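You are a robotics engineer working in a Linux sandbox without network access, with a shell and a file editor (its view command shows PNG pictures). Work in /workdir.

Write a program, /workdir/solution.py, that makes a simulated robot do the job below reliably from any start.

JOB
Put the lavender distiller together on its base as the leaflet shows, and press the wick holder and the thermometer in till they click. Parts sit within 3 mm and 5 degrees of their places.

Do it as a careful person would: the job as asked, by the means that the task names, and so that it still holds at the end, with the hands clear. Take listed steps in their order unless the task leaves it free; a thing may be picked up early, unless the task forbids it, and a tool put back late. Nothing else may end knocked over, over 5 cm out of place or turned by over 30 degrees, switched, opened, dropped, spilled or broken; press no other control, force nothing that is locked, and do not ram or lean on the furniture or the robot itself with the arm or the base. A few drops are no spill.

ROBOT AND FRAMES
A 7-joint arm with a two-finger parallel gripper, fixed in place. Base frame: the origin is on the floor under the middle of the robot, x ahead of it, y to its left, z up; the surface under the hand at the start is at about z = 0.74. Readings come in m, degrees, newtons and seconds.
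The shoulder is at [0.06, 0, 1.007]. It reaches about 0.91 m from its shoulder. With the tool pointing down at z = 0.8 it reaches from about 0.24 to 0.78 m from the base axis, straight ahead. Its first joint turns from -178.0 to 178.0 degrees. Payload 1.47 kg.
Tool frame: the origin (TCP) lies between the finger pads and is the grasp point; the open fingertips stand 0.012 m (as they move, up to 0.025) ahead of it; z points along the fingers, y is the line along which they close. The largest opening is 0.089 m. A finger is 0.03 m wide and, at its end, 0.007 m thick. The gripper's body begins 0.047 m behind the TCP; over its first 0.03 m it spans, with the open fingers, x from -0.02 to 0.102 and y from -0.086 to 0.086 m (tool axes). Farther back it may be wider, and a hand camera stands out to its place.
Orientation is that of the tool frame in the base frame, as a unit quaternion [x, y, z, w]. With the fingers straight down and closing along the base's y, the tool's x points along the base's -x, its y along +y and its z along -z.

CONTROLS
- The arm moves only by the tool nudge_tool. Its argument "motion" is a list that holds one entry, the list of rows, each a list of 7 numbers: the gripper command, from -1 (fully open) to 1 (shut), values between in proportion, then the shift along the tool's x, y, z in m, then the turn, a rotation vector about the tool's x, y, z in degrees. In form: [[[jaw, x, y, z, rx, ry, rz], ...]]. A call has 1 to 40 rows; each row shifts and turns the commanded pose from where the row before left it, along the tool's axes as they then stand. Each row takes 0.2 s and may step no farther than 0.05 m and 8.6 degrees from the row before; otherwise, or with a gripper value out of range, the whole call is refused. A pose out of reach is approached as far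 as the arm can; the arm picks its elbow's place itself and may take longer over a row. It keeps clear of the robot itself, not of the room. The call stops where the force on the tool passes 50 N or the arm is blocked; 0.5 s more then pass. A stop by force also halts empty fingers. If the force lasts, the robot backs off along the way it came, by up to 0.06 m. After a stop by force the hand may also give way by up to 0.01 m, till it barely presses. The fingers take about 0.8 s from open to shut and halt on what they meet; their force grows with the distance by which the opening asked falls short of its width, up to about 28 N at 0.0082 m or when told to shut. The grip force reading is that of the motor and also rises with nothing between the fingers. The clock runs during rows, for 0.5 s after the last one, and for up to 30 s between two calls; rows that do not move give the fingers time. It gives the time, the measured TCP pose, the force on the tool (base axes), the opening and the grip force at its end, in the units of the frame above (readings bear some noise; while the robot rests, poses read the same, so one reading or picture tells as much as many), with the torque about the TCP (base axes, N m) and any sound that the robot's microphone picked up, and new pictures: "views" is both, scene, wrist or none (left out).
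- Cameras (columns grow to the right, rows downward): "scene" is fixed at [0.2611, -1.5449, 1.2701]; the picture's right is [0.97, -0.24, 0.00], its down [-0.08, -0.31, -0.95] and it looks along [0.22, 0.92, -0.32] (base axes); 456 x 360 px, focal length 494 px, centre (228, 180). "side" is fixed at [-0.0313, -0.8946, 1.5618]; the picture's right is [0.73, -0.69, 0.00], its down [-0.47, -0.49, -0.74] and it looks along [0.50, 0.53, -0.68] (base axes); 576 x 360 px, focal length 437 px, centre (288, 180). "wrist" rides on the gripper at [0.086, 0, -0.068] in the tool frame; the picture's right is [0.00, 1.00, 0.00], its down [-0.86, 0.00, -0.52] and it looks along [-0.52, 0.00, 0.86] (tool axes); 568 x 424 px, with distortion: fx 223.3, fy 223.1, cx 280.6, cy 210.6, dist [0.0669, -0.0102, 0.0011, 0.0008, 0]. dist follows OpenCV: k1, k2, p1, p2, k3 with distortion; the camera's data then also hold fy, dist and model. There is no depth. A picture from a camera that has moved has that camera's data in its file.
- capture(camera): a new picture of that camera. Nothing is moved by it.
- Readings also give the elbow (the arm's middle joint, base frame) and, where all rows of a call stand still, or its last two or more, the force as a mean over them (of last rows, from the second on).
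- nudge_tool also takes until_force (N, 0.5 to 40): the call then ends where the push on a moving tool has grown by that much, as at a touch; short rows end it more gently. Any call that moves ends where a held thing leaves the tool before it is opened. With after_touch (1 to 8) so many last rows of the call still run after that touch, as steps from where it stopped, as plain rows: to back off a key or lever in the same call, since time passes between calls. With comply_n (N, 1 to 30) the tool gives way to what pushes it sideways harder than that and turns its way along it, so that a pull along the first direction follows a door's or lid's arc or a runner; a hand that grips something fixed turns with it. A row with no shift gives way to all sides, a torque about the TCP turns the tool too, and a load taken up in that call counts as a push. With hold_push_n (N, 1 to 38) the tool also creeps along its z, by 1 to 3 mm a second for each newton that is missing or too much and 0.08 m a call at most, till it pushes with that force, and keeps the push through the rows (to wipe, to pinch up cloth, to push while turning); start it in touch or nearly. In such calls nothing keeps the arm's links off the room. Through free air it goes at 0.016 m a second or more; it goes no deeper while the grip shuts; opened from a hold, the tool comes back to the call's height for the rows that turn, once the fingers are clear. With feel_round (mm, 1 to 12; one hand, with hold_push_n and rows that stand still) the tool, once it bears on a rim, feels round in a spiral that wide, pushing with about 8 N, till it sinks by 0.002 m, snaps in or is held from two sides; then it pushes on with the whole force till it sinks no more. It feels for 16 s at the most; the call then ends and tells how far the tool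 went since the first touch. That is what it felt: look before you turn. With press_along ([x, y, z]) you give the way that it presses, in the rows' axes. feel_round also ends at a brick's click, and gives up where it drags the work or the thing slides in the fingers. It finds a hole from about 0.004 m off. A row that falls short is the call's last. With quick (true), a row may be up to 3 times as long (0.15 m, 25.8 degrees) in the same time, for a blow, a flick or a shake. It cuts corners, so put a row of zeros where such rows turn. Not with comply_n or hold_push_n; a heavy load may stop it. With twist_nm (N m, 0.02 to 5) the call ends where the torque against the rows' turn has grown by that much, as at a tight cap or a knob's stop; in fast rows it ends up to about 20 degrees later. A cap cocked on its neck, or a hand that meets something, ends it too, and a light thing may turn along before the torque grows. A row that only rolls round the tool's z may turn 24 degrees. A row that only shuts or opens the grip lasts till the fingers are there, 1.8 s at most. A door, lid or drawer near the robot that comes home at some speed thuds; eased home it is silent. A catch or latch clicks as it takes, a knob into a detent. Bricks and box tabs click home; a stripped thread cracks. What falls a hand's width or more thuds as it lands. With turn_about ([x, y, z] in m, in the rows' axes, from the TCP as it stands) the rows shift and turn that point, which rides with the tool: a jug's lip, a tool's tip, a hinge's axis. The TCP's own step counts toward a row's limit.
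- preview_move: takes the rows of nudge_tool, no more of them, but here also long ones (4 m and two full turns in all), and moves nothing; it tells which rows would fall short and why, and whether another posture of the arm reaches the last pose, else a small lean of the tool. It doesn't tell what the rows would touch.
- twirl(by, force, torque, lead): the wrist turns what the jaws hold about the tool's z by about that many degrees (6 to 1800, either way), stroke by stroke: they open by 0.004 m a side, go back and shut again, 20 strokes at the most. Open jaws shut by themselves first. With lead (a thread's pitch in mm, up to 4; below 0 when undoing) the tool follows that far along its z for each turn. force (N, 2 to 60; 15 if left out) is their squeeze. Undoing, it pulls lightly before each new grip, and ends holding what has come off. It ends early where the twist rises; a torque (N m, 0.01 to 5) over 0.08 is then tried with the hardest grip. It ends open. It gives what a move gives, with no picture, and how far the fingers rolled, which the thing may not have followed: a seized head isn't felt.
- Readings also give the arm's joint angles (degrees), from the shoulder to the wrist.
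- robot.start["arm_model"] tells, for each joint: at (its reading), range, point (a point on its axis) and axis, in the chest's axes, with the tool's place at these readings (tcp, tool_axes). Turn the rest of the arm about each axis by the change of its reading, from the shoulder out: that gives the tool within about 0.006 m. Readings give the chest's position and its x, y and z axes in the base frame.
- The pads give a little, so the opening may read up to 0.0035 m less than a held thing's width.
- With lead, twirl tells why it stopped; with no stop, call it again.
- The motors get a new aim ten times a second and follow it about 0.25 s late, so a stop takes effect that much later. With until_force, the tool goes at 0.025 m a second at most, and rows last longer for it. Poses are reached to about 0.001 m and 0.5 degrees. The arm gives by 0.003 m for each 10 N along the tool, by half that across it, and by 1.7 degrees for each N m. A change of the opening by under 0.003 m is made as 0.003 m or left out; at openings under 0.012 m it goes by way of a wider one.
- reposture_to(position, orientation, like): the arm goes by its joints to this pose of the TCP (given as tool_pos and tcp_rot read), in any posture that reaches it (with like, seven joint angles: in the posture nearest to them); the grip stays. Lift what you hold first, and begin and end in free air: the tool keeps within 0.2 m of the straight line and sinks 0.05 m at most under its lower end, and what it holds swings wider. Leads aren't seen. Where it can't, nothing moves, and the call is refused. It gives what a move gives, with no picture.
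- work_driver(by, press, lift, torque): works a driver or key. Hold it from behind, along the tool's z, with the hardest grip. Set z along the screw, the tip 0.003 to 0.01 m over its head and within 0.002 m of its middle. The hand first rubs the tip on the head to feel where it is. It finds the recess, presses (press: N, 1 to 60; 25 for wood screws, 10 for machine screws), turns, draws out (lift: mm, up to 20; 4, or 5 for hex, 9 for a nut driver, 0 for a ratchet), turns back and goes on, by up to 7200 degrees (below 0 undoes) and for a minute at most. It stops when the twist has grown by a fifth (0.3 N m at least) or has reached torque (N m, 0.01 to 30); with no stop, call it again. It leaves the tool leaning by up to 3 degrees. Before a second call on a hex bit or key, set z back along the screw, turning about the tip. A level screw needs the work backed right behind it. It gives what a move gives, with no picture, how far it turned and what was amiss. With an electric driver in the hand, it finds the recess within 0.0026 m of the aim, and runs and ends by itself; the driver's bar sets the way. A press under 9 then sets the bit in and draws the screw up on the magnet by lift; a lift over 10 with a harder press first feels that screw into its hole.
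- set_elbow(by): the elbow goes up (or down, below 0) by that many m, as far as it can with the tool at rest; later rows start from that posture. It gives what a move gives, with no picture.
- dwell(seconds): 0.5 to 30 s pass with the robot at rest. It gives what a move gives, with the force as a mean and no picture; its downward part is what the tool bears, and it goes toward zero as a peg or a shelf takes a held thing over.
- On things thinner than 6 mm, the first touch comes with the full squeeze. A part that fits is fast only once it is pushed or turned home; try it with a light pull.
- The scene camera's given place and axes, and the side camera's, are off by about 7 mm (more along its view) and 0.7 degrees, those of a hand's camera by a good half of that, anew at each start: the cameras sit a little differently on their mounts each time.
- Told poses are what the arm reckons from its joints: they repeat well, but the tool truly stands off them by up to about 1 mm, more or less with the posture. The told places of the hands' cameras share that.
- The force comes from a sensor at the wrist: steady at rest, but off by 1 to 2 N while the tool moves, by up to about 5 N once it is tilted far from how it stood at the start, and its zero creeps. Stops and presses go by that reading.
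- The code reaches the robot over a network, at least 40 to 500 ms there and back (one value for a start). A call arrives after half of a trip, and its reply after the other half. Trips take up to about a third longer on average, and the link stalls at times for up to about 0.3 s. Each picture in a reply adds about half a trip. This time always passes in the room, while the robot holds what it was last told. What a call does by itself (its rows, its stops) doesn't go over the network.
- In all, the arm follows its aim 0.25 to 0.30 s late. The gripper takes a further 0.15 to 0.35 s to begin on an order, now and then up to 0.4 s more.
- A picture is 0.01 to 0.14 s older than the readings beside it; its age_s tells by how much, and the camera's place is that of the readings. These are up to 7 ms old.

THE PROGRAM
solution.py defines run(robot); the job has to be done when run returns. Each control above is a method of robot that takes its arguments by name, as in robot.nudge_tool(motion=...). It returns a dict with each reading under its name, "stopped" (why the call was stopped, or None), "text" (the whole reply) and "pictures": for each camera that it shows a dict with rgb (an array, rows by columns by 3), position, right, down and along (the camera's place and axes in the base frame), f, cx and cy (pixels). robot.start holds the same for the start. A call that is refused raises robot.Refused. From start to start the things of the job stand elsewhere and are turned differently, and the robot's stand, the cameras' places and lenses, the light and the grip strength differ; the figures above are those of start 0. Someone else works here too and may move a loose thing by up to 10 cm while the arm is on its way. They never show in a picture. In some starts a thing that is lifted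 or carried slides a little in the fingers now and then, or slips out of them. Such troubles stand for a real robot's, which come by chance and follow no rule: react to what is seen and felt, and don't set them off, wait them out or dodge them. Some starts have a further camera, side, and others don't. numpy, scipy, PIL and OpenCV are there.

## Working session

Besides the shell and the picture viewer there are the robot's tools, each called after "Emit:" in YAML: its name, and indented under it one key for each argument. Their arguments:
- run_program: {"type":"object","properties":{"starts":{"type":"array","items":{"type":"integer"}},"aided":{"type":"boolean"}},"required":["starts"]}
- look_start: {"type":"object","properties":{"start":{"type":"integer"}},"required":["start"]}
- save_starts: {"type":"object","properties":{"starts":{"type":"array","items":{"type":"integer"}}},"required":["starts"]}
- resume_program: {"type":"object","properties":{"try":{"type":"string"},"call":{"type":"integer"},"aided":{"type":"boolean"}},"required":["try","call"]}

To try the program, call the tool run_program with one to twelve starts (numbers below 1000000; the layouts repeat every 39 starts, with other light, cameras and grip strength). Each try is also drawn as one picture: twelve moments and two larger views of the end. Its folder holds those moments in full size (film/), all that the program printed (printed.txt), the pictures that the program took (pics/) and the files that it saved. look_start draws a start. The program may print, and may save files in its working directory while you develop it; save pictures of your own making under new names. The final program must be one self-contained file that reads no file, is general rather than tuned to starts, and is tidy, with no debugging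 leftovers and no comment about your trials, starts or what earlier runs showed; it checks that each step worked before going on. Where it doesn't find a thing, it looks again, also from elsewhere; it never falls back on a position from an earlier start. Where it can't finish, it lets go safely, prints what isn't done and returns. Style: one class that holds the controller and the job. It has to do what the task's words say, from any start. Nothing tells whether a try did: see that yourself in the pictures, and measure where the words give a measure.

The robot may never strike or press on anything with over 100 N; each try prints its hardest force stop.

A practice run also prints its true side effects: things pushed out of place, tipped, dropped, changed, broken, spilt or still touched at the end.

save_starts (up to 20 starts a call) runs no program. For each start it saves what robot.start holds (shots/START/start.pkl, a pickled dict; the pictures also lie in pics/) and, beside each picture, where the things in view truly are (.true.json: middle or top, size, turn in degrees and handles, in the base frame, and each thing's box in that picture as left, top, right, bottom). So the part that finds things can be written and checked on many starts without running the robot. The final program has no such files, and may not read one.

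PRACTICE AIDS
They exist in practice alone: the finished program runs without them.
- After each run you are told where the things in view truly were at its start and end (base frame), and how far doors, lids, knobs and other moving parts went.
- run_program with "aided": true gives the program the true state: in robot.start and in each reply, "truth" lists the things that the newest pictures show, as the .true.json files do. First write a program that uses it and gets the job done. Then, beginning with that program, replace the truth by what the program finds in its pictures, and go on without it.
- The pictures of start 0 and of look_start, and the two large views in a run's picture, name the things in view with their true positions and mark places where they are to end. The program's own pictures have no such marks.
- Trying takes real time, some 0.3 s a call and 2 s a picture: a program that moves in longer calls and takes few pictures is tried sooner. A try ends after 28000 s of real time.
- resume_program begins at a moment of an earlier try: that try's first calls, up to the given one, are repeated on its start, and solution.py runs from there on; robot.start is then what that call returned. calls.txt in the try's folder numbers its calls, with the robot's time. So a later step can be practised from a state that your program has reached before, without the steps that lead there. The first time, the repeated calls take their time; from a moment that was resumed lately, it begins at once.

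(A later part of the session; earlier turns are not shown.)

```bash
cd /workdir/dev; cat p1_geo.py
```

```text
"""Assembles the lavender distiller on its base, in the order of the leaflet."""

from functools import lru_cache
from itertools import product
from types import SimpleNamespace

import cv2
import numpy as np
from numpy.linalg import inv, norm
from scipy.spatial import ConvexHull, cKDTree
from scipy.spatial.transform import Rotation

MM = 0.001
TABLE = 0.74
OPEN = 0.089
HEADROOM = 0.118
UP = np.array([0.0, 0.0, 1.0])
DOWN = np.diag([-1.0, 1.0, -1.0, 1.0])


# ---------------------------------------------------------------- poses

def unit(v):
    return v / np.maximum(norm(v, axis=-1, keepdims=True), 1e-12)


def pose(position=(0, 0, 0), axes=np.eye(3)):
    T = np.eye(4)
    T[:3, :3], T[:3, 3] = axes, position
    return T


def turn(axis, degrees):
    return pose(axes=Rotation.from_euler(axis, degrees, degrees=True).as_matrix())


def shifted(T, shift):
    T = np.array(T)
    T[..., :3, 3] += shift
    return T


def raised(T, height):
    return shifted(T, np.multiply.outer(height, UP))


def apply(T, points):
    return points @ T[:3, :3].T + T[:3, 3]


def swung(T, pivot, shift, rotvec):
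    """T turned about the point pivot, then shifted."""
    R = Rotation.from_rotvec(rotvec).as_matrix()
    return pose(pivot + shift - R @ pivot, R) @ T


def angle(a, b):
    return np.degrees(np.arctan2(norm(np.cross(a, b)), a @ b))


def heading(v):
    return np.degrees(np.arctan2(v[..., 1], v[..., 0]))


def polar(radius, degrees, z=0.0):
    return np.array([radius * np.cos(np.radians(degrees)), radius * np.sin(np.radians(degrees)), z])


def spaced(a, b, step):
    """Midpoints of equal pieces of at most about step between a and b."""
    n = max(1, round(norm(np.subtract(b, a)) / step))
    return np.add(a, np.multiply.outer((np.arange(n) + 0.5) / n, np.subtract(b, a)))


# ---------------------------------------------------------------- solids (given in mm)

MATERIALS = ['table', 'copper', 'brass', 'wood', 'iron', 'slate', 'steel', 'white', 'violet', 'glass']


def lathe(profile, at=(0, 0, 0), crisp=True):
    """A turned solid. The profile runs from below over the outside to the top: 'material r,z r,z ...'."""
    points, stuff, current = [], [], None
    for word in profile.split():
        if word in MATERIALS:
            current = MATERIALS.index(word)
        else:
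            points.append([float(x) * MM for x in word.split(',')])
            stuff.append(current)
    return SimpleNamespace(kind='lathe', points=np.array(points), stuff=np.array(stuff[1:]),
                           frame=pose(np.multiply(at, MM)), crisp=crisp)


def block(material, low, high, lean=0, crisp=True):
    return SimpleNamespace(kind='block', points=np.array([low, high]) * MM,
                           stuff=np.array([MATERIALS.index(material)]), frame=turn('y', lean), crisp=crisp)


def tube(material, radius, *path):
    """A round bar along a path, kept as a chain of balls."""
    path = np.array(path) * MM
    chain = np.vstack([spaced(a, b, 0.7 * radius * MM) for a, b in zip(path, path[1:])])
    return SimpleNamespace(kind='tube', points=chain, radius=radius * MM,
                           stuff=np.array([MATERIALS.index(material)]), frame=np.eye(4), crisp=True)


def thirds(radius, x=0):
    return [polar(radius, a) + [x, 0, 0] for a in (90, 210, 330)]


def legs(radius, x, low, high):
    return [tube('iron', 3, p + UP * (low + 2), p + UP * high) for p in thirds(radius, x)]


SHAPES = {
    'leaflet': [block('white', (0, -205, 0), (3, 205, 300), lean=31)],
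    'base': [block('wood', (-144.5, -74.5, 0), (144.5, 74.5, 15.5)),
             lathe('iron 39.6,64.7 49.7,64.7 49.7,71.7 39.6,71.7 39.6,64.7', (-75, 0, 0)),
             lathe('brass 26.8,15.8 26.8,20.4 23.8,20.4 23.8,15.8', (-75, 0, 0)),
             lathe('brass 23,15.8 23,20.8 19.6,20.8 19.6,15.8', (75, 0, 0)),
             *[lathe('brass 8.4,15.8 8.4,27.8 5.1,27.8 5.1,15.8', p) for p in thirds(43, 75)],
             *legs(44.7, -75, 16, 65)],
    'rack': [block('slate', (-190, -19.8, 0), (24.5, 19.8, 20))],
    'cradle': [block('slate', (-92.8, -15.6, 0), (92.8, 15.6, 6)), block('slate', (-88, -13, 6), (-62, 13, 78)),
               block('slate', (62, -13, 6), (88, 13, 18))],
    'burner': [lathe('brass 0,0 21.6,0 21.6,16 9,20.3 9,28.9 5.8,28.9 5.8,18.5 0,18.5')],
    'flask': [lathe('violet 18,8.5 18,25.4'), lathe('glass 0,0 17.7,0 17.7,30 9,42 9,56 0,56', crisp=False)],
    'wick holder': [lathe('steel 0,0 4.7,0 4.7,8.3 9,8.3 9,17.6 2.9,17.6 2.9,23 0,23')],
    'funnel': [lathe('steel 0,0 4.1,0 4.1,11 8,11 17,24 17,31.2 15.3,31.2 15.3,26 7,14 0,14')],
    'pot': [lathe('copper 0,0 36,0 36,4 48.9,11 56.5,23 55.2,39.5 53,51 41.4,61.6 27.6,69 27.6,73 '
                  'brass 27.6,85 25,85 25,73 copper 19.5,73 19.5,66 0,5')],
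    'stand': [lathe('iron 35.8,92 47.6,92 47.6,101.9 35.8,101.9 35.8,92'), *legs(42.8, 0, 0, 93)],
    'sieve': [lathe('steel 0,0 23.8,0 23.8,2.3 5.2,2.3 5.2,21 0,21')],
    'bucket': [lathe('copper 0,0 34.5,0 34.5,5 41.6,5 41.6,77.6 39,77.6 39,5.5 5,5.5 5,0'),
               lathe('brass 41.6,15 42.4,17 41.6,19', crisp=False),
               lathe('brass 41.6,68.5 42.4,70.5 41.6,72.5', crisp=False)],
    'column': [lathe('brass 15,0 23.3,0 23.3,8.5 27.6,8.5 27.6,12.3 copper 25.5,12.3 25.5,56 28,56 28,59.8 '
                     'brass 28,71.9 25.1,71.9 25.1,59 copper 20.3,59 20.3,12 15,12')],
    'worm': [lathe('copper 0,0 3.5,0 3.5,18 brass 13.2,18 13.2,21.2 0,21.2'),
             lathe('copper 4.4,74 4.4,98 brass 10.3,98 10.3,115 7.9,115 7.9,101 0,101'),
             tube('copper', 3.2, *[polar(23.9, 134 + 36 * (z - 50), z) for z in np.arange(30, 73, 0.25)])],
    'basket': [lathe('violet 0,0 18.3,0 18.3,36.5 steel 23.6,36.5 23.6,38.4 18.9,38.4 violet 5.2,38.4 '
                     'steel 5.2,55.9 0,55.9')],
    'lid': [lathe('brass 11.2,0 37.3,0 37.3,5.5 42.9,5.5 42.9,8.8 16,8.8 16,21.7 11.2,21.7 11.2,0')],
    'helmet': [lathe('brass 0,0 23.2,0 23.2,8.7 27.5,8.7 27.5,12.6 copper 26.2,12.6 34.4,21.2 38.2,27 34.9,40.5 '
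                     '25.5,46.8 10.4,53 brass 10.4,69.7 8,69.7 8,56 0,56')],
    'swan neck': [tube('copper', 4.8, (-75, 0, 84), (-74.5, 0, 90), (-70, 0, 97.5), (-63, 0, 101), (-34, 0, 101),
                       (-28, 0, 98), (67, 0, 51.5), (73, 0, 46.5), (75, 0, 40), (75, 0, 35)),
                  lathe('brass 0,60 4.8,60 4.8,84', (-75, 0, 0)), lathe('brass 0,0 4.8,0 4.8,35', (75, 0, 0)),
                  lathe('brass 0,65.5 6.9,65.5 6.9,90 4.4,90 4.4,79 0,79', (25.5, 0, 0))],
    'thermometer': [lathe('steel 0,0 3.6,0 3.6,10 copper 6.2,10 6.2,16.3 white 6.2,51.5 0,51.5')],
}


def hit(solid, origin, rays):
    """For rays from one origin, in the solid's frame: the parameter of the first hit and its material."""
    with np.errstate(all='ignore'):
        if solid.kind == 'block':
            a, b = (solid.points[:, None] - origin) / rays
            enter, leave = np.minimum(a, b).max(1), np.maximum(a, b).min(1)
            t = np.where((enter <= leave) & (enter > 0), enter, np.inf)[:, None]
        elif solid.kind == 'tube':
            balls, length = solid.points - origin, norm(rays, axis=1)[:, None]
            along = rays @ balls.T / length
            t = (along - np.sqrt(solid.radius ** 2 - (balls ** 2).sum(1) + along ** 2)) / length
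            t = np.where(t > 0, t, np.inf).min(1, keepdims=True)
        else:
            (r, z), (dr, dz) = solid.points[:-1].T, np.diff(solid.points, axis=0).T
            dz = np.where(np.abs(dz) < 2e-5, 2e-5, dz)
            r0, r1 = r + dr / dz * (origin[2] - z), dr / dz * rays[:, 2:]
            a = (rays[:, :2] ** 2).sum(1)[:, None] - r1 ** 2
            b = (rays[:, :2] @ origin[:2])[:, None] - r0 * r1
            root = np.sqrt(b * b - a * (origin[:2] @ origin[:2] - r0 ** 2))
            t = np.full(a.shape, np.inf)
            for s in ((-b - root) / a, (-b + root) / a):
                share = (origin[2] + s * rays[:, 2:] - z) / dz
                t = np.where((share >= 0) & (share <= 1) & (s > 0) & (s < t), s, t)
    return t.min(1), solid.stuff[t.argmin(1)]


def cast(solids, T, origin, rays):
    """First hits of rays on the opaque solids of a thing that stands at T."""
    first, stuff = np.full(len(rays), np.inf), np.zeros(len(rays), int)
    for solid in solids:
        if MATERIALS[solid.stuff[0]] != 'glass':
            back = inv(T @ solid.frame)
            t, material = hit(solid, apply(back, origin), rays @ back[:3, :3].T)
            first, stuff = np.minimum(t, first), np.where(t < first, material, stuff)
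    return first, stuff


def outline(solid, eye, step):
    """Points, tangents and normals of the creases and contours that a solid shows to the eye."""
    points, pieces = solid.points, []
    if solid.kind == 'tube':
        along = unit(np.gradient(points, axis=0))
        side = unit(np.cross(along, points - eye))
        pieces = [(points + s * solid.radius * side, along, s * side) for s in (-1, 1)]
    elif solid.kind == 'block':
        for k, axis in enumerate(np.eye(3)):
            for signs in ((-1, -1), (-1, 1), (1, -1), (1, 1)):
                out = np.roll((0, *signs), k)
                start = np.where(out > 0, points[1], points[0])
                line = spaced(start, start + axis * (points[1] - points[0]), 2 * step)
                pieces.append((line, axis + 0 * line, unit(out) + 0 * line))
    else:
        faces = unit(np.diff(points, axis=0)[:, ::-1] * [1, -1])
        distance, bearing = max(norm(eye[:2]), 1e-9), np.arctan2(eye[1], eye[0])
        for k, (r, z) in enumerate(points):
            a, b = max(k - 1, 0), min(k, len(faces) - 1)
            phi = np.linspace(0, 2 * np.pi, int(2 * np.pi * r / step), endpoint=False)
            front = [faces[j, 0] * (distance * np.cos(phi - bearing) - r) + faces[j, 1] * (eye[2] - z) > 0
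                     for j in (a, b)]
            crease = a == b or faces[a] @ faces[b] < 0.8 or solid.stuff[a] != solid.stuff[b]
            phi = phi[(front[0] | front[1]) if crease else (front[0] ^ front[1])]
            radial, out = np.column_stack([np.cos(phi), np.sin(phi), 0 * phi]), unit(faces[a] + faces[b])
            pieces.append((radial * r + UP * z, np.cross(UP, radial), radial * out[0] + UP * out[1]))
        for a, b, (nr, nz) in zip(points, points[1:], faces):
            cosine = (a[0] - nz / nr * (eye[2] - a[1])) / distance if nr > 1e-3 else 1
            if abs(cosine) < 1:
                for sign in (-1, 1):
                    plane = np.array([polar(1, np.degrees(bearing + sign * np.arccos(cosine))), UP])
                    line = spaced(a, b, step) @ plane
                    pieces.append((line, unit(b - a) @ plane + 0 * line, [nr, nz] @ plane + 0 * line))
    return [np.vstack(column) for column in zip(*pieces)]


def skin(solid, step):
    """Points on a solid's surface, in its thing's frame, and their materials."""
    points, pieces = solid.points, []
    if solid.kind == 'tube':
        along = unit(np.gradient(points, axis=0))
        side = unit(np.cross(along, [0.05, 1, 0]))
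        ring = [points + solid.radius * (np.cos(a) * side + np.sin(a) * np.cross(along, side))
                for a in np.arange(8) * np.pi / 4]
        pieces = [(np.stack(ring, 1)[::max(1, int(step / solid.radius))].reshape(-1, 3), solid.stuff[0])]
    elif solid.kind == 'block':
        ticks = [np.linspace(a, b, 2 + int((b - a) / step)) for a, b in points.T]
        grid = np.stack(np.meshgrid(*ticks), -1).reshape(-1, 3)
        pieces = [(grid[((grid == points[0]) | (grid == points[1])).any(1)], solid.stuff[0])]
    else:
        for a, b, stuff in zip(points, points[1:], solid.stuff):
            for r, z in np.linspace(a, b, 2 + int(norm(b - a) / step)):
                phi = np.linspace(0, 2 * np.pi, 1 + int(2 * np.pi * r / step), endpoint=False)
                pieces.append((np.column_stack([r * np.cos(phi), r * np.sin(phi), z + 0 * phi]), stuff))
    return (apply(solid.frame, np.vstack([p for p, _ in pieces])),
            np.concatenate([np.full(len(p), stuff) for p, stuff in pieces]))


@lru_cache(None)
def cloud(name, step=0.003):
    return np.vstack([skin(solid, step)[0] for solid in SHAPES[name]])


@lru_cache(None)
def middle(name):
    return (cloud(name).min(0) + cloud(name).max(0)) / 2


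@lru_cache(None)
def extent(name):
    return norm(cloud(name) - middle(name), axis=1).max()


@lru_cache(None)
def rests(name):
    """The ways in which a turned part can lie on a flat top, upright first, with its middle over the origin."""
    points = cloud(name)
    section = np.column_stack([norm(points[:, :2], axis=1), points[:, 2]])
    section = np.vstack([section, section * [-1, 1]])
    hull, weight, found = ConvexHull(section), np.array([0, points[:, 2].mean()]), {0: np.eye(4)}
    for (i, j), (nr, nz, _) in zip(hull.simplices, hull.equations):
        edge, tilt = section[j] - section[i], round(np.degrees(np.arctan2(nr, -nz)))
        if 20 < abs(tilt) and (nr > 0 or abs(tilt) == 180) and -0.1 < (weight - section[i]) @ edge / (edge @ edge) < 1.1:
            T = turn('y', abs(tilt))
            found[abs(tilt)] = pose([-apply(T, middle(name))[0], 0, -apply(T, points)[:, 2].min()]) @ T
    return [found[tilt] for tilt in sorted(found)]


# ---------------------------------------------------------------- the hand (tool frame)

def tip(width):
    """How far the fingertips stand ahead of the TCP at an opening."""
    return np.sqrt(0.055 ** 2 - (width / 2 - 0.009) ** 2) - 0.030


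def finger_boxes(inner, outer):
    """Boxes (low and high corner) that the fingers sweep between two openings."""
    front, back, y0, y1 = max(tip(inner), tip(outer)), min(tip(inner), tip(outer)), inner / 2, outer / 2
    right = np.array([[[-0.015, y0, back - 0.018], [0.015, y1 + 0.007, front]],
                      [[-0.015, y0, back - 0.040], [0.015, y1 + 0.012, front - 0.017]],
                      [[-0.016, y0 + 0.002, back - 0.074], [0.016, y1 + 0.036, front - 0.045]]])
    return np.concatenate([right, np.sort(right * [1, -1, 1], axis=1)])


def body_boxes(width):
    side = width / 2 + 0.042
    return np.array([[[-0.021, -side, -0.100], [0.021, side, -0.047]],
                     [[-0.042, -0.052, -0.290], [0.042, 0.052, -0.077]],
                     [[-0.061, -0.022, -0.137], [-0.035, 0.022, -0.095]],
                     [[0.020, -0.025, -0.125], [0.104, 0.025, -0.047]]])


@lru_cache(None)
def hand_points(inner, outer):
    """Points on the hand while its fingers move between two openings."""
    boxes = [(box, 0.006) for box in finger_boxes(inner, outer)] + [(box, 0.012) for box in body_boxes(outer)]
    return np.vstack([skin(block('iron', *box / MM), spacing)[0] for box, spacing in boxes])


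def corners(boxes):
    pick = np.array(np.meshgrid(*[(0, 1)] * 3)).reshape(3, -1).T
    return np.where(pick, boxes[:, None, 1], boxes[:, None, 0])


def box_gap(boxes, points):
    """Least signed distance between any of the boxes and any of the points near them."""
    points = points[((points > boxes[:, 0].min(0) - 0.003) & (points < boxes[:, 1].max(0) + 0.003)).all(1)]
    out = np.abs(points[:, None] - boxes.mean(1)) - (boxes[:, 1] - boxes[:, 0]) / 2
    return (norm(np.maximum(out, 0), axis=2) + np.minimum(out.max(2), 0)).min(initial=0.003)


# ---------------------------------------------------------------- pictures

def project(lens, points):
    """Pixels of points in the camera's frame; far outside the picture for points that it cannot show."""
    depth = np.maximum(points[..., 2], 1e-4)
    x, y = np.clip(points[..., 0] / depth, -1.7, 1.7), np.clip(points[..., 1] / depth, -1.4, 1.4)
    k1, k2, p1, p2, k3 = lens.dist
    r = x * x + y * y
    gain = 1 + r * (k1 + r * (k2 + r * k3))
    return np.stack([lens.f[0] * (x * gain + 2 * p1 * x * y + p2 * (r + 2 * x * x)) + lens.centre[0],
                     lens.f[1] * (y * gain + p1 * (r + 2 * y * y) + 2 * p2 * x * y) + lens.centre[1]], -1)


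def make_lens(picture):
    f, centre = (picture['f'], picture.get('fy', picture['f'])), (picture['cx'], picture['cy'])
    dist = [float(k) for k in picture.get('dist', np.zeros(5))]
    rows, columns = picture['rgb'].shape[:2]
    pixels = np.stack(np.meshgrid(np.arange(columns), np.arange(rows)), -1).astype(float)
    matrix = np.array([[f[0], 0, centre[0]], [0, f[1], centre[1]], [0, 0, 1]])
    flat = cv2.undistortPoints(pixels.reshape(-1, 1, 2), matrix, np.array(dist)).reshape(rows, columns, 2)
    return SimpleNamespace(f=f, centre=centre, dist=dist, size=np.array([columns, rows]),
                           rays=np.dstack([flat, np.ones((rows, columns))]))


def camera_pose(picture):
    axes = np.column_stack([picture['right'], picture['down'], picture['along']])
    return pose(picture['position'], Rotation.from_matrix(axes).as_matrix())


def cover(lens, point_sets, margin):
    """Mask of the pixels that convex bodies cover, each given by points in the camera's frame."""
    mask = np.zeros(lens.size[::-1], np.uint8)
    for points in point_sets:
        if (points[:, 2] > 0.01).any():
            pixels = project(lens, points[points[:, 2] > 0.01])
            cv2.fillConvexPoly(mask, cv2.convexHull(np.round(pixels).astype(np.int32)), 1)
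    return cv2.dilate(mask, np.ones((2 * margin + 1,) * 2, np.uint8)) > 0


def pixel_index(lens, pixels):
    """Rows and columns for looking pixels up; those outside the picture fall on its border."""
    cells = np.clip(pixels + 0.5, 0, lens.size - 1).astype(int)
    return cells[..., 1], cells[..., 0]


def tints(rgb):
    """Per pixel: log red over green, log blue over green, and log brightness."""
    logs = np.log(cv2.GaussianBlur(rgb.astype(np.float32), (0, 0), 0.6) + 12)
    return np.dstack([logs[..., 0] - logs[..., 1], logs[..., 2] - logs[..., 1], logs.mean(2)])


def greenish(tint):
    return (tint[..., 0] < -0.08) & (tint[..., 0] + tint[..., 1] < -0.2) & (tint[..., 2] > 4.0)


def find_edges(image, pixels, normals, reach):
    """Offset along each normal to the likeliest edge within reach pixels, and a weight for its strength."""
    steps = np.arange(-reach - 1, reach + 1.01, 0.5)
    profile = 0
    for side in (-1, 0, 1):
        at = ((pixels + side * normals[:, ::-1] * [1, -1])[:, None] + steps[:, None] * normals[:, None]).astype('f4')
        profile = profile + cv2.remap(image, at[..., 0], at[..., 1], cv2.INTER_CUBIC,
                                      borderMode=cv2.BORDER_REPLICATE) / 3
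    slope, steps = norm(profile[:, 2:] - profile[:, :-2], axis=2), steps[2:-2]
    before, at, after = slope[:, :-2], slope[:, 1:-1], slope[:, 2:]
    merit = ((at >= before) & (at > after)) * np.minimum(at, 3) * np.exp(-0.5 * (steps / (0.6 * reach)) ** 2)
    best = np.arange(len(merit)), merit.argmax(1)
    bend = np.minimum(before[best] - 2 * at[best] + after[best], -1e-6)
    offset = steps[best[1]] + np.clip(0.25 * (before[best] - after[best]) / bend, -0.5, 0.5)
    return offset, (merit[best] > 0) * np.clip((at[best] - 0.3) / 1.2, 0, 1)
```

```bash
cd /workdir/dev; cat p2_job.py p3_arm.py
```

```text
# ---------------------------------------------------------------- the job (mm, in the base's frame)

def step(x, z, entry, *guides, clicks=False):
    """A part's place, how far above it the part first meets another, and the openings that guide it.

    A guide is another part, a point of that part, and the point of this part that belongs over it.
    """
    return SimpleNamespace(place=pose(np.array([x, 0, z]) * MM), entry=entry * MM, clicks=clicks,
                           guides=[(on, np.multiply(at, MM), np.multiply(own, MM)) for on, at, own in guides])


def onto(name, x=0, z=0):
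    return name, (x, 0, z), (0, 0, 0)


STEPS = {
    'burner': step(-75, 16, 5, onto('base', x=-75)),
    'flask': step(75, 16, 5, onto('base', x=75)),
    'wick holder': step(-75, 37, 8.5, onto('burner', z=29), clicks=True),
    'funnel': step(75, 60, 11, onto('flask', z=56)),
    'pot': step(-75, 66, 6, onto('base', x=-75)),
    'stand': step(75, 16, 12, onto('base', x=75)),
    'sieve': step(-75, 138.7, 12, onto('pot', z=85)),
    'bucket': step(75, 112, 5, onto('stand', z=102)),
    'column': step(-75, 142, 9, onto('pot', z=85)),
    'worm': step(75, 99, 18, onto('bucket', z=8)),
    'basket': step(-75, 166, 50, onto('column', z=72)),
    'lid': step(75, 184.3, 30, onto('worm', z=115)),
    'helmet': step(-75, 205.2, 9, onto('column', z=72)),
    'swan neck': step(0, 200.2, 14, ('helmet', (0, 0, 70), (-75, 0, 0)), ('worm', (0, 0, 115), (75, 0, 0))),
    'thermometer': step(25.5, 280, 10, onto('swan neck', x=25.5, z=90), clicks=True),
}
HOLDERS = {'thermometer': ('rack', 10 * MM), 'swan neck': ('cradle', 6 * MM)}
SYMMETRY = {'stand': 3, 'swan neck': 1, 'base': 1, 'rack': 1, 'cradle': 1, 'leaflet': 1}
TOP_HEAVY = ('worm', 'funnel', 'thermometer', 'swan neck')
TAKING, LEAVING = 0.020, {'swan neck': 0.022}
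STRIDES = np.array([40, 40, 45, 45, 60, 60, 100])
FEELING = [polar(r * MM, 360 * k / n + 10 * r) for r, n in ((0, 1), (1.2, 6), (2.4, 9), (3.8, 12)) for k in range(n)]
SPINS = np.array([turn('z', a) for a in range(0, 360, 15)])


def zone(width, low, high, frame=np.eye(4), pitches=(-90, *range(-72, 73, 8), 90), cost=0.0, rolls=False, extra=()):
    """A stretch of a part that the fingers may take: its width, and its ends along the z of its frame.

    A style of holding it is the tool's pitch, and how far aside and how deep the stretch lies between the pads.
    """
    anchor = max((low + high) / 2, high - 9)
    frame = frame @ pose(UP * anchor * MM)
    return SimpleNamespace(width=width * MM, line=(np.arange(low, high, 0.5) - anchor) * MM, cost=cost,
                           styles=[*product(pitches, (0, -4, 4, -7, 7, -10, 10), (2.5, 4, 6, 9, 12)), *extra],
                           frames=frame @ SPINS if rolls else SPINS @ frame)


def wall(width, low, high, radius):
    return [zone(width, low, high, pose((0, side * radius * MM, 0)), range(-48, 49, 8)) for side in (-1, 1)]


ZONES = {
    'burner': [zone(18, 21, 29)],
    'flask': [zone(18, 43, 56)],
    'wick holder': [zone(18, 8.3, 17.6, extra=[(68, -2.3, 2.2), (-22, -7.5, 3.8)]),
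                    zone(23, -3, 3, pose(UP * 11.5 * MM) @ turn('x', 90), [0], cost=2)],
    'funnel': [zone(34, 24, 31.2)],
    'pot': [zone(55.2, 70, 85)],
    'stand': wall(16, 92, 102, 40),
    'sieve': [zone(12, 3, 21)],
    'bucket': wall(6.4, 52, 77.6, 39.2),
    'column': [zone(56, 56, 72)],
    'worm': [zone(20.6, 98, 115), zone(54.2, 32, 62, pitches=[-90, -70, 70, 90])],
    'basket': [zone(12, 39, 56)],
    'lid': [zone(32, 9, 21.7)],
    'helmet': [zone(20.8, 53, 69.7)],
    'swan neck': [zone(9.6, -14, 9, pose((-5 * MM, 0, 86.7 * MM)) @ turn('y', -64), range(-144, 145, 8), rolls=True)],
    'thermometer': [zone(12.4, 22, 51.5)],
}


@lru_cache(None)
def grasps(name):
    """All ways to hold a part. Each has the tool's pose in the part's frame for every spin about the axis."""
    found = []
    for stretch in ZONES[name]:
        fingers = finger_boxes(stretch.width + 0.003, stretch.width + 0.012)
        for pitch, aside, deep in np.multiply(stretch.styles, (1, MM, MM)):
            x, z = aside + stretch.line * np.sin(np.radians(pitch)), deep + stretch.line * np.cos(np.radians(pitch))
            touching = 0.5 * np.count_nonzero((np.abs(x) < 0.014) & (z > 0.0007))
            tools = stretch.frames @ turn('y', -pitch) @ DOWN @ pose((-aside, 0, deep - tip(stretch.width)))
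            if touching >= 4 and box_gap(fingers[[0, 1, 3, 4]], apply(inv(tools[0]), cloud(name))) > 0.0009:
                cost = stretch.cost + 8 / min(touching, 16) + (aside / 0.012) ** 2 + 0.002 / deep
                found.append(SimpleNamespace(cost=cost, tools=tools, width=stretch.width))
    return found


def lean_cost(name, tools, width):
    """The cost of the tools' lean. The fingers have to close level, except on the swan neck's tube."""
    lean = np.degrees(np.arccos(np.clip(-tools[:, 2, 2], -1, 1)))
    level = np.abs(tools[:, 2, 1]) < (0.72 if name == 'swan neck' else 0.14)
    lowest = (tools[:, 2, :3] @ [[-0.015, 0.015], [0, 0], [tip(width)] * 2]).min(1) + tools[:, 2, 3]
    return np.where(level & (lean < 75) & (lowest > TABLE), (lean / 30) ** 2, np.inf)


# ---------------------------------------------------------------- heights above the floor, seen from above

CELL, CORNER, CELLS = 0.002, np.array([-0.4, -1.15]), np.array([760, 1150])


def cells(points, size=1):
    index = np.clip(((points[..., :2] - CORNER) / (CELL * size)).astype(int), 0, CELLS // size - 1)
    return index[..., 0], index[..., 1]


def disc(radius):
    return cv2.getStructuringElement(cv2.MORPH_ELLIPSE, (2 * radius + 1,) * 2)


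def height_maps(points):
    """The tops of the points, widened by what fingers, hand and arm each have to keep from them."""
    top = np.full(CELLS, TABLE, np.float32)
    np.maximum.at(top, cells(points), points[:, 2])
    near = cv2.dilate(top, disc(7))
    return SimpleNamespace(tight=cv2.dilate(top, np.ones((3, 3))), near=near,
                           loose=np.maximum(cv2.dilate(near, disc(6)), TABLE + HEADROOM),
                           arm=cv2.dilate(near, np.ones((41, 41))))


def depth_in(heights, poses, points):
    """For each pose: how far each of the points lies under the heights."""
    world = np.swapaxes(poses[:, :3, :3] @ points.T + poses[:, :3, 3:], 1, 2)
    return heights[cells(world)] - world[..., 2]


class Trouble(Exception):
    """A step did not work out."""


class Distiller:
    """Controls the robot and puts the distiller together."""

    def __init__(self, robot):
        self.robot, self.state = robot, dict(robot.start)
        model, chest = self.state['arm_model'], pose(self.state['chest position'], np.array(self.state['chest axes']).T)
        self.zero, self.limits = np.array(model['at']), np.array(model['range'])
        self.pivots, self.axes = apply(chest, np.array(model['point'])), unit(model['axis'] @ chest[:3, :3].T)
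        self.flange = chest @ pose(model['tcp'], np.array(model['tool_axes']).T)
        self.lens, self.eye = make_lens(self.state['pictures']['wrist']), np.eye(4)
        self.mount = inv(self.tool) @ camera_pose(self.state['pictures']['wrist'])
        self.aim, self.opening, self.heard = self.tool, OPEN, ''
        self.at, self.done = {}, []
        self.load, self.held, self.grasp = None, None, None
        self.ground = np.zeros(CELLS // 5, bool)
        self.maps = None

    # ------------------------------------------------------------ the arm's model

    def forward(self, postures):
        """Tool poses, joint points and joint axes for rows of joint angles."""
        T, points, axes = np.tile(np.eye(4), (len(postures), 1, 1)), [], []
        for pivot, axis, angles in zip(self.pivots, self.axes, np.radians(postures - self.zero).T):
            points.append(T[:, :3, :3] @ pivot + T[:, :3, 3])
            axes.append(T[:, :3, :3] @ axis)
            R = Rotation.from_rotvec(np.outer(angles, axis)).as_matrix()
            T[:, :3, 3], T[:, :3, :3] = points[-1] - T[:, :3, :3] @ R @ pivot, T[:, :3, :3] @ R
        return T @ self.flange, np.stack(points, 1), np.stack(axes, 1)

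    def inverse(self, tools, seeds=None):
        """Postures for tool poses, elbow up or near the seeds, and which of them the arm can take with ease."""
        if seeds is None:
            bearing = heading(tools[:, :3, 3] - 0.2 * tools[:, :3, 2] - self.pivots[0])
            q = np.tile([0.0, 10, 0, 90, 0, 80, 0], (len(tools), 1))
            q[:, 0], q[:, 6] = bearing, (bearing - heading(tools[:, :3, 1]) + 90) % 360 - 180
        else:
            q = np.array(seeds, float)
        free, busy = [0, 1, 3, 4, 5, 6], np.arange(len(tools))
        for _ in range(24):
            T, points, axes = self.forward(q[busy])
            twist = Rotation.from_matrix(tools[busy, :3, :3] @ np.swapaxes(T[:, :3, :3], 1, 2)).as_rotvec()
            error = np.hstack([tools[busy, :3, 3] - T[:, :3, 3], 0.3 * twist])
            J = np.dstack([np.cross(axes, T[:, None, :3, 3] - points), 0.3 * axes])[:, free]
            change = np.degrees(np.linalg.solve(J @ np.swapaxes(J, 1, 2) + 1e-4 * np.eye(6), J @ error[..., None]))[..., 0]
            q[np.ix_(busy, free)] += change / np.maximum(np.abs(change).max(1, keepdims=True) / 25, 1)
            busy = busy[norm(error, axis=1) > 5e-4]
            if not len(busy):
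                break
        if seeds is None:
            q = (q + 180) % 360 - 180
        good = ((q > self.limits[:, 0] + 10) & (q < self.limits[:, 1] - 10)).all(1) & (q[:, 3] > 46)
        good[busy] = False
        return q, good

    def arm_clear(self, postures):
        """Which postures keep forearm and wrist off the things, and the hand off the arm's own column."""
        tools, points, axes = self.forward(postures)
        balls = points[:, 4, None] - np.linspace(0, 0.34, 8)[:, None] * axes[:, 4, None]
        hand = np.swapaxes(tools[:, :3, :3] @ corners(body_boxes(OPEN)).reshape(-1, 3).T + tools[:, :3, 3:], 1, 2)
        column = norm(np.concatenate([hand, balls[:, :1]], 1)[..., :2] - self.pivots[0, :2], axis=2).min(1)
        return (balls[..., 2] - 0.07 > self.maps.arm[cells(balls)]).all(1) & (column > 0.13)

    # ------------------------------------------------------------ moving

    @property
    def tool(self):
        return pose(self.state['tool_pos'], Rotation.from_quat(self.state['tcp_rot']).as_matrix())

    @property
    def posture(self):
        return np.array(self.state['joint angles'])

    def call(self, control, **arguments):
        """Runs a control and tells whether it ran to its end."""
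        try:
            reply = getattr(self.robot, control)(**arguments)
        except self.robot.Refused as refusal:
            raise Trouble(f'{control} was refused: {refusal}') from refusal
        self.state.update(reply)
        self.heard += str(reply.get('heard', ''))
        if reply['stopped']:
            self.aim = self.tool
        if self.load and self.state['gripper_width'] < max(self.grasp.width - 0.008, 0.001):
            name, self.load = self.load, None
            self.lose(name, self.tool[:3, 3])
            raise Trouble(f'the {name} slipped out of the fingers')
        return not reply['stopped']

    def glide(self, *legs, **options):
        """Moves the tool in straight legs, each a pose and a length of step. Tells whether nothing stopped it."""
        start, rows, jaw = self.aim, [], 1 - 2 * self.opening / OPEN
        for target, stride in legs:
            way, start, self.aim = inv(self.aim) @ target, self.aim, target
            spin = Rotation.from_matrix(way[:3, :3]).as_rotvec(degrees=True)
            n = min(int(max(norm(way[:3, 3]) / stride, norm(spin) / 5)) + 1, 40 // len(legs))
            shifts = Rotation.from_rotvec(np.outer(np.arange(n) / -n, spin), degrees=True).apply(way[:3, 3])
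            rows += [[float(x) for x in (jaw, *shift / n, *spin / n)] for shift in shifts]
        if self.call('nudge_tool', motion=[rows], **options):
            return True
        line = unit((target - start)[:3, 3])
        on_line = shifted(target, line * ((self.tool - target)[:3, 3] @ line))
        if norm((on_line - self.tool)[:3]) < 0.02 and norm((on_line - self.tool)[:3, 3]) < 0.0015:
            self.aim = on_line
        return False

    def set_fingers(self, opening):
        self.opening = min(opening, OPEN)
        self.glide((self.aim, 1))

    def carried(self):
        """Points on the hand and on what it holds, in the tool's frame."""
        hand = hand_points(*[round(self.grasp.width if self.load else self.opening, 3)] * 2)
        return np.vstack([hand, apply(self.held, cloud(self.load, 0.008))]) if self.load else hand

    def update_maps(self, without=None):
        things = [apply(T, cloud(name)) for name, T in self.at.items() if name != without]
        self.maps = height_maps(np.vstack([np.zeros((1, 3))] + things))

    def rise(self):
        """Goes straight up, as far as the arm can, until hand and load are above everything near them."""
        lift = depth_in(self.maps.loose, self.aim[None], self.carried()).max() + 0.012
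        if lift > 0.008:
            self.glide((raised(self.aim, min(lift, 0.02)), 0.005), (raised(self.aim, lift), 0.02))

    def above(self, posture, lift):
        """A posture that holds the tool higher, drawn in toward the robot as far as that takes."""
        tool = self.forward(posture[None])[0][0]
        inward = polar(-1, heading(tool[:3, 3] - self.pivots[0]))
        shifts = np.outer([0, 0.03, 0.06, 0.1, 0.15, 0.22], inward) + UP * lift
        q, good = self.inverse(shifted([tool] * len(shifts), shifts), [posture] * len(shifts))
        return q[good.argmax()] if good.any() else posture

    def route(self, end):
        """Postures that lead to the posture end without coming near anything, or None."""
        start, points = self.posture, self.carried()
        for first, last in sorted(product((0, 0.05, 0.11, 0.18, 0.26), repeat=2), key=sum):
            corners_ = [start, self.above(start, first), self.above(end, last), end]
            path = np.vstack([spaced(a, b, 2.0) for a, b in zip(corners_, corners_[1:])])
            depth = depth_in(self.maps.loose, self.forward(path)[0], points).max(1)
            if (depth <= max(depth[0], depth[-1], -0.005) + 0.003).all() and self.arm_clear(path).all():
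                pieces = [np.linspace(a, b, 1 + int(np.ceil((np.abs(b - a) / STRIDES).max() - 0.02)))[1:]
                          for a, b in zip(corners_, corners_[1:])]
                return np.vstack(pieces)[:-1]
        return None

    def travel(self, target, posture):
        """Takes the tool through free air to a pose."""
        self.rise()
        way = self.route(posture)
        if way is None:
            raise Trouble('there is no free way for the arm')
        for T, q in [*zip(self.forward(way)[0] if len(way) else [], way), (target, posture)]:
            if not self.call('reposture_to', position=T[:3, 3].tolist(), like=q.tolist(),
                             orientation=Rotation.from_matrix(T[:3, :3]).as_quat().tolist()):
                raise Trouble(f'the arm was stopped: {self.state["stopped"]}')
            self.aim = T

    # ------------------------------------------------------------ planning

    def stance(self, name, tools, width, play, load):
        """For tool poses at which a part is taken or left: cost (infinite if unfit), and pose and posture above."""
        hand = hand_points(width, width + play)
        cost, perches, postures = lean_cost(name, tools, width), tools.copy(), np.zeros((len(tools), 7))
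        wrists = tools[:, :3, 3] - 0.247 * tools[:, :3, 2]
        k = np.flatnonzero((cost < np.inf) & (norm(wrists - self.pivots[0], axis=1) < 0.712))
        for points in (hand[::23], hand):
            k = k[depth_in(self.maps.tight, tools[k], points).max(1) < -0.0003]
        fit = np.zeros(len(tools), bool)
        if len(k):
            lift = depth_in(self.maps.loose, tools[k], np.vstack([hand, load])).max(1)
            perches[k] = raised(tools[k], np.maximum(lift + 0.012, 0.03))
            low, fit[k] = self.inverse(tools[k])
            postures[k], good = self.inverse(perches[k], low)
            fit[k] &= good & self.arm_clear(low) & (np.abs(postures[k] - low).max(1) < 50)
            crowded = (depth_in(self.maps.near, tools[k], hand) > -0.004).sum(1)
            strain = (low[:, 6] / 200) ** 2 + (low[:, 4] / 130) ** 2 + np.exp((46 - postures[k, 3]) / 6)
            cost[k] += np.sqrt(crowded) / 15 + strain
        return np.where(fit, cost, np.inf), perches, postures

    def match(self, name, sources, targets):
        """The easiest way to take a part from one of the poses sources to one of the poses targets, or None."""
        period, best, least = 24 // SYMMETRY.get(name, 24), None, np.inf
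        bounds = [g.cost + sum(lean_cost(name, poses[0] @ g.tools, g.width).min() for poses in (sources, targets))
                  for g in grasps(name)]
        for bound, grasp in sorted(zip(bounds, grasps(name)), key=lambda pair: pair[0]):
            if bound >= least - (0.5 if best else 0):
                break
            own, ends = apply(inv(grasp.tools[0]), cloud(name, 0.008)), {}
            sides = [('take', sources, TAKING), ('leave', targets, LEAVING.get(name, 0.006))]
            for side, poses, play in sorted(sides, key=lambda side: len(side[1])):
                tools = (poses[:, None] @ grasp.tools).reshape(-1, 4, 4)
                ends[side] = tools, *self.stance(name, tools, grasp.width, play, own)
                if ends[side][1].min() == np.inf:
                    break
            else:
                tools, costs, perches, postures = ends['take']
                onward = ends['leave'][1].reshape(-1, period).min(0)
                total = grasp.cost + (costs.reshape(-1, period) + onward).ravel()
                k = total.argmin()
                if total[k] < least:
                    least = total[k]
                    best = SimpleNamespace(grasp=grasp, source=sources[k // 24], hold=grasp.tools[k % 24],
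                                           perch=perches[k], posture=postures[k], targets=targets,
                                           sources=sources[total.reshape(-1, 24).min(1) < least + 2])
        return best

    def spots(self, name, rest, turns):
        """Poses for a part in the given rest on free patches of the table."""
        points = np.array([polar(r, a, TABLE) for r in np.arange(0.3, 0.64, 0.02) for a in range(-120, 121, 3)])
        points += self.pivots[0] * [1, 1, 0]
        on_table = cv2.erode(self.ground.astype(np.uint8), disc(8))[cells(points, 5)] > 0
        room = cv2.distanceTransform((self.maps.tight < TABLE + 0.002).astype(np.uint8), cv2.DIST_L2, 5)
        room, chosen = room[cells(points)] * CELL * on_table, []
        needed = 0.035 + norm(apply(rest, cloud(name))[:, :2], axis=1).max()
        for k in np.argsort(-room):
            if room[k] > needed and len(chosen) < 24 and all(norm(points[k] - p) > 0.055 for p in chosen):
                chosen.append(points[k])
        if not chosen:
            raise Trouble('there is no free patch on the table')
        return np.array([pose(p) @ turn('z', 360 * k / turns) @ rest for p in chosen for k in range(turns)])

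    def plan(self, name, aside=False):
        """The next move for a part: to its place, else to a free patch from which it can go on."""
        self.update_maps(without=name)
        here, goal = self.at[name][None], self.goal(name)[None]
        move = None if aside else self.match(name, here, goal)
        if move:
            move.final = True
            return move
        tilt, onward = angle(here[0, :3, 2], UP), [goal]
        if tilt > 30 and name not in TOP_HEAVY:
            onward.append(self.spots(name, np.eye(4), 1))
            move = self.match(name, here, onward[1])
        rest = min(rests(name), key=lambda T: abs(angle(T[:3, 2], UP) - tilt))
        for targets in onward:
            later = None if move else self.match(name, self.spots(name, rest, 12), targets)
            move = move or later and self.match(name, here, later.sources)
        if not move:
            raise Trouble(f'the {name} cannot be taken where it is')
        move.final = False
        return move

    def goal(self, name):
        """Where a part belongs, given how the parts that take it stand."""
        T, guides = self.at['base'] @ STEPS[name].place, STEPS[name].guides
        pairs = np.array([(apply(self.at[on], at), apply(T, own)) for on, at, own in guides if on in self.at])
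        if len(pairs) == 2:
            theirs, ours = heading(pairs[1] - pairs[0])
            T = swung(T, T[:3, 3], 0, UP * np.radians(theirs - ours))
        return shifted(T, (pairs[:, 0] - pairs[:, 1]).mean(0) * [1, 1, 0]) if len(pairs) else T
```

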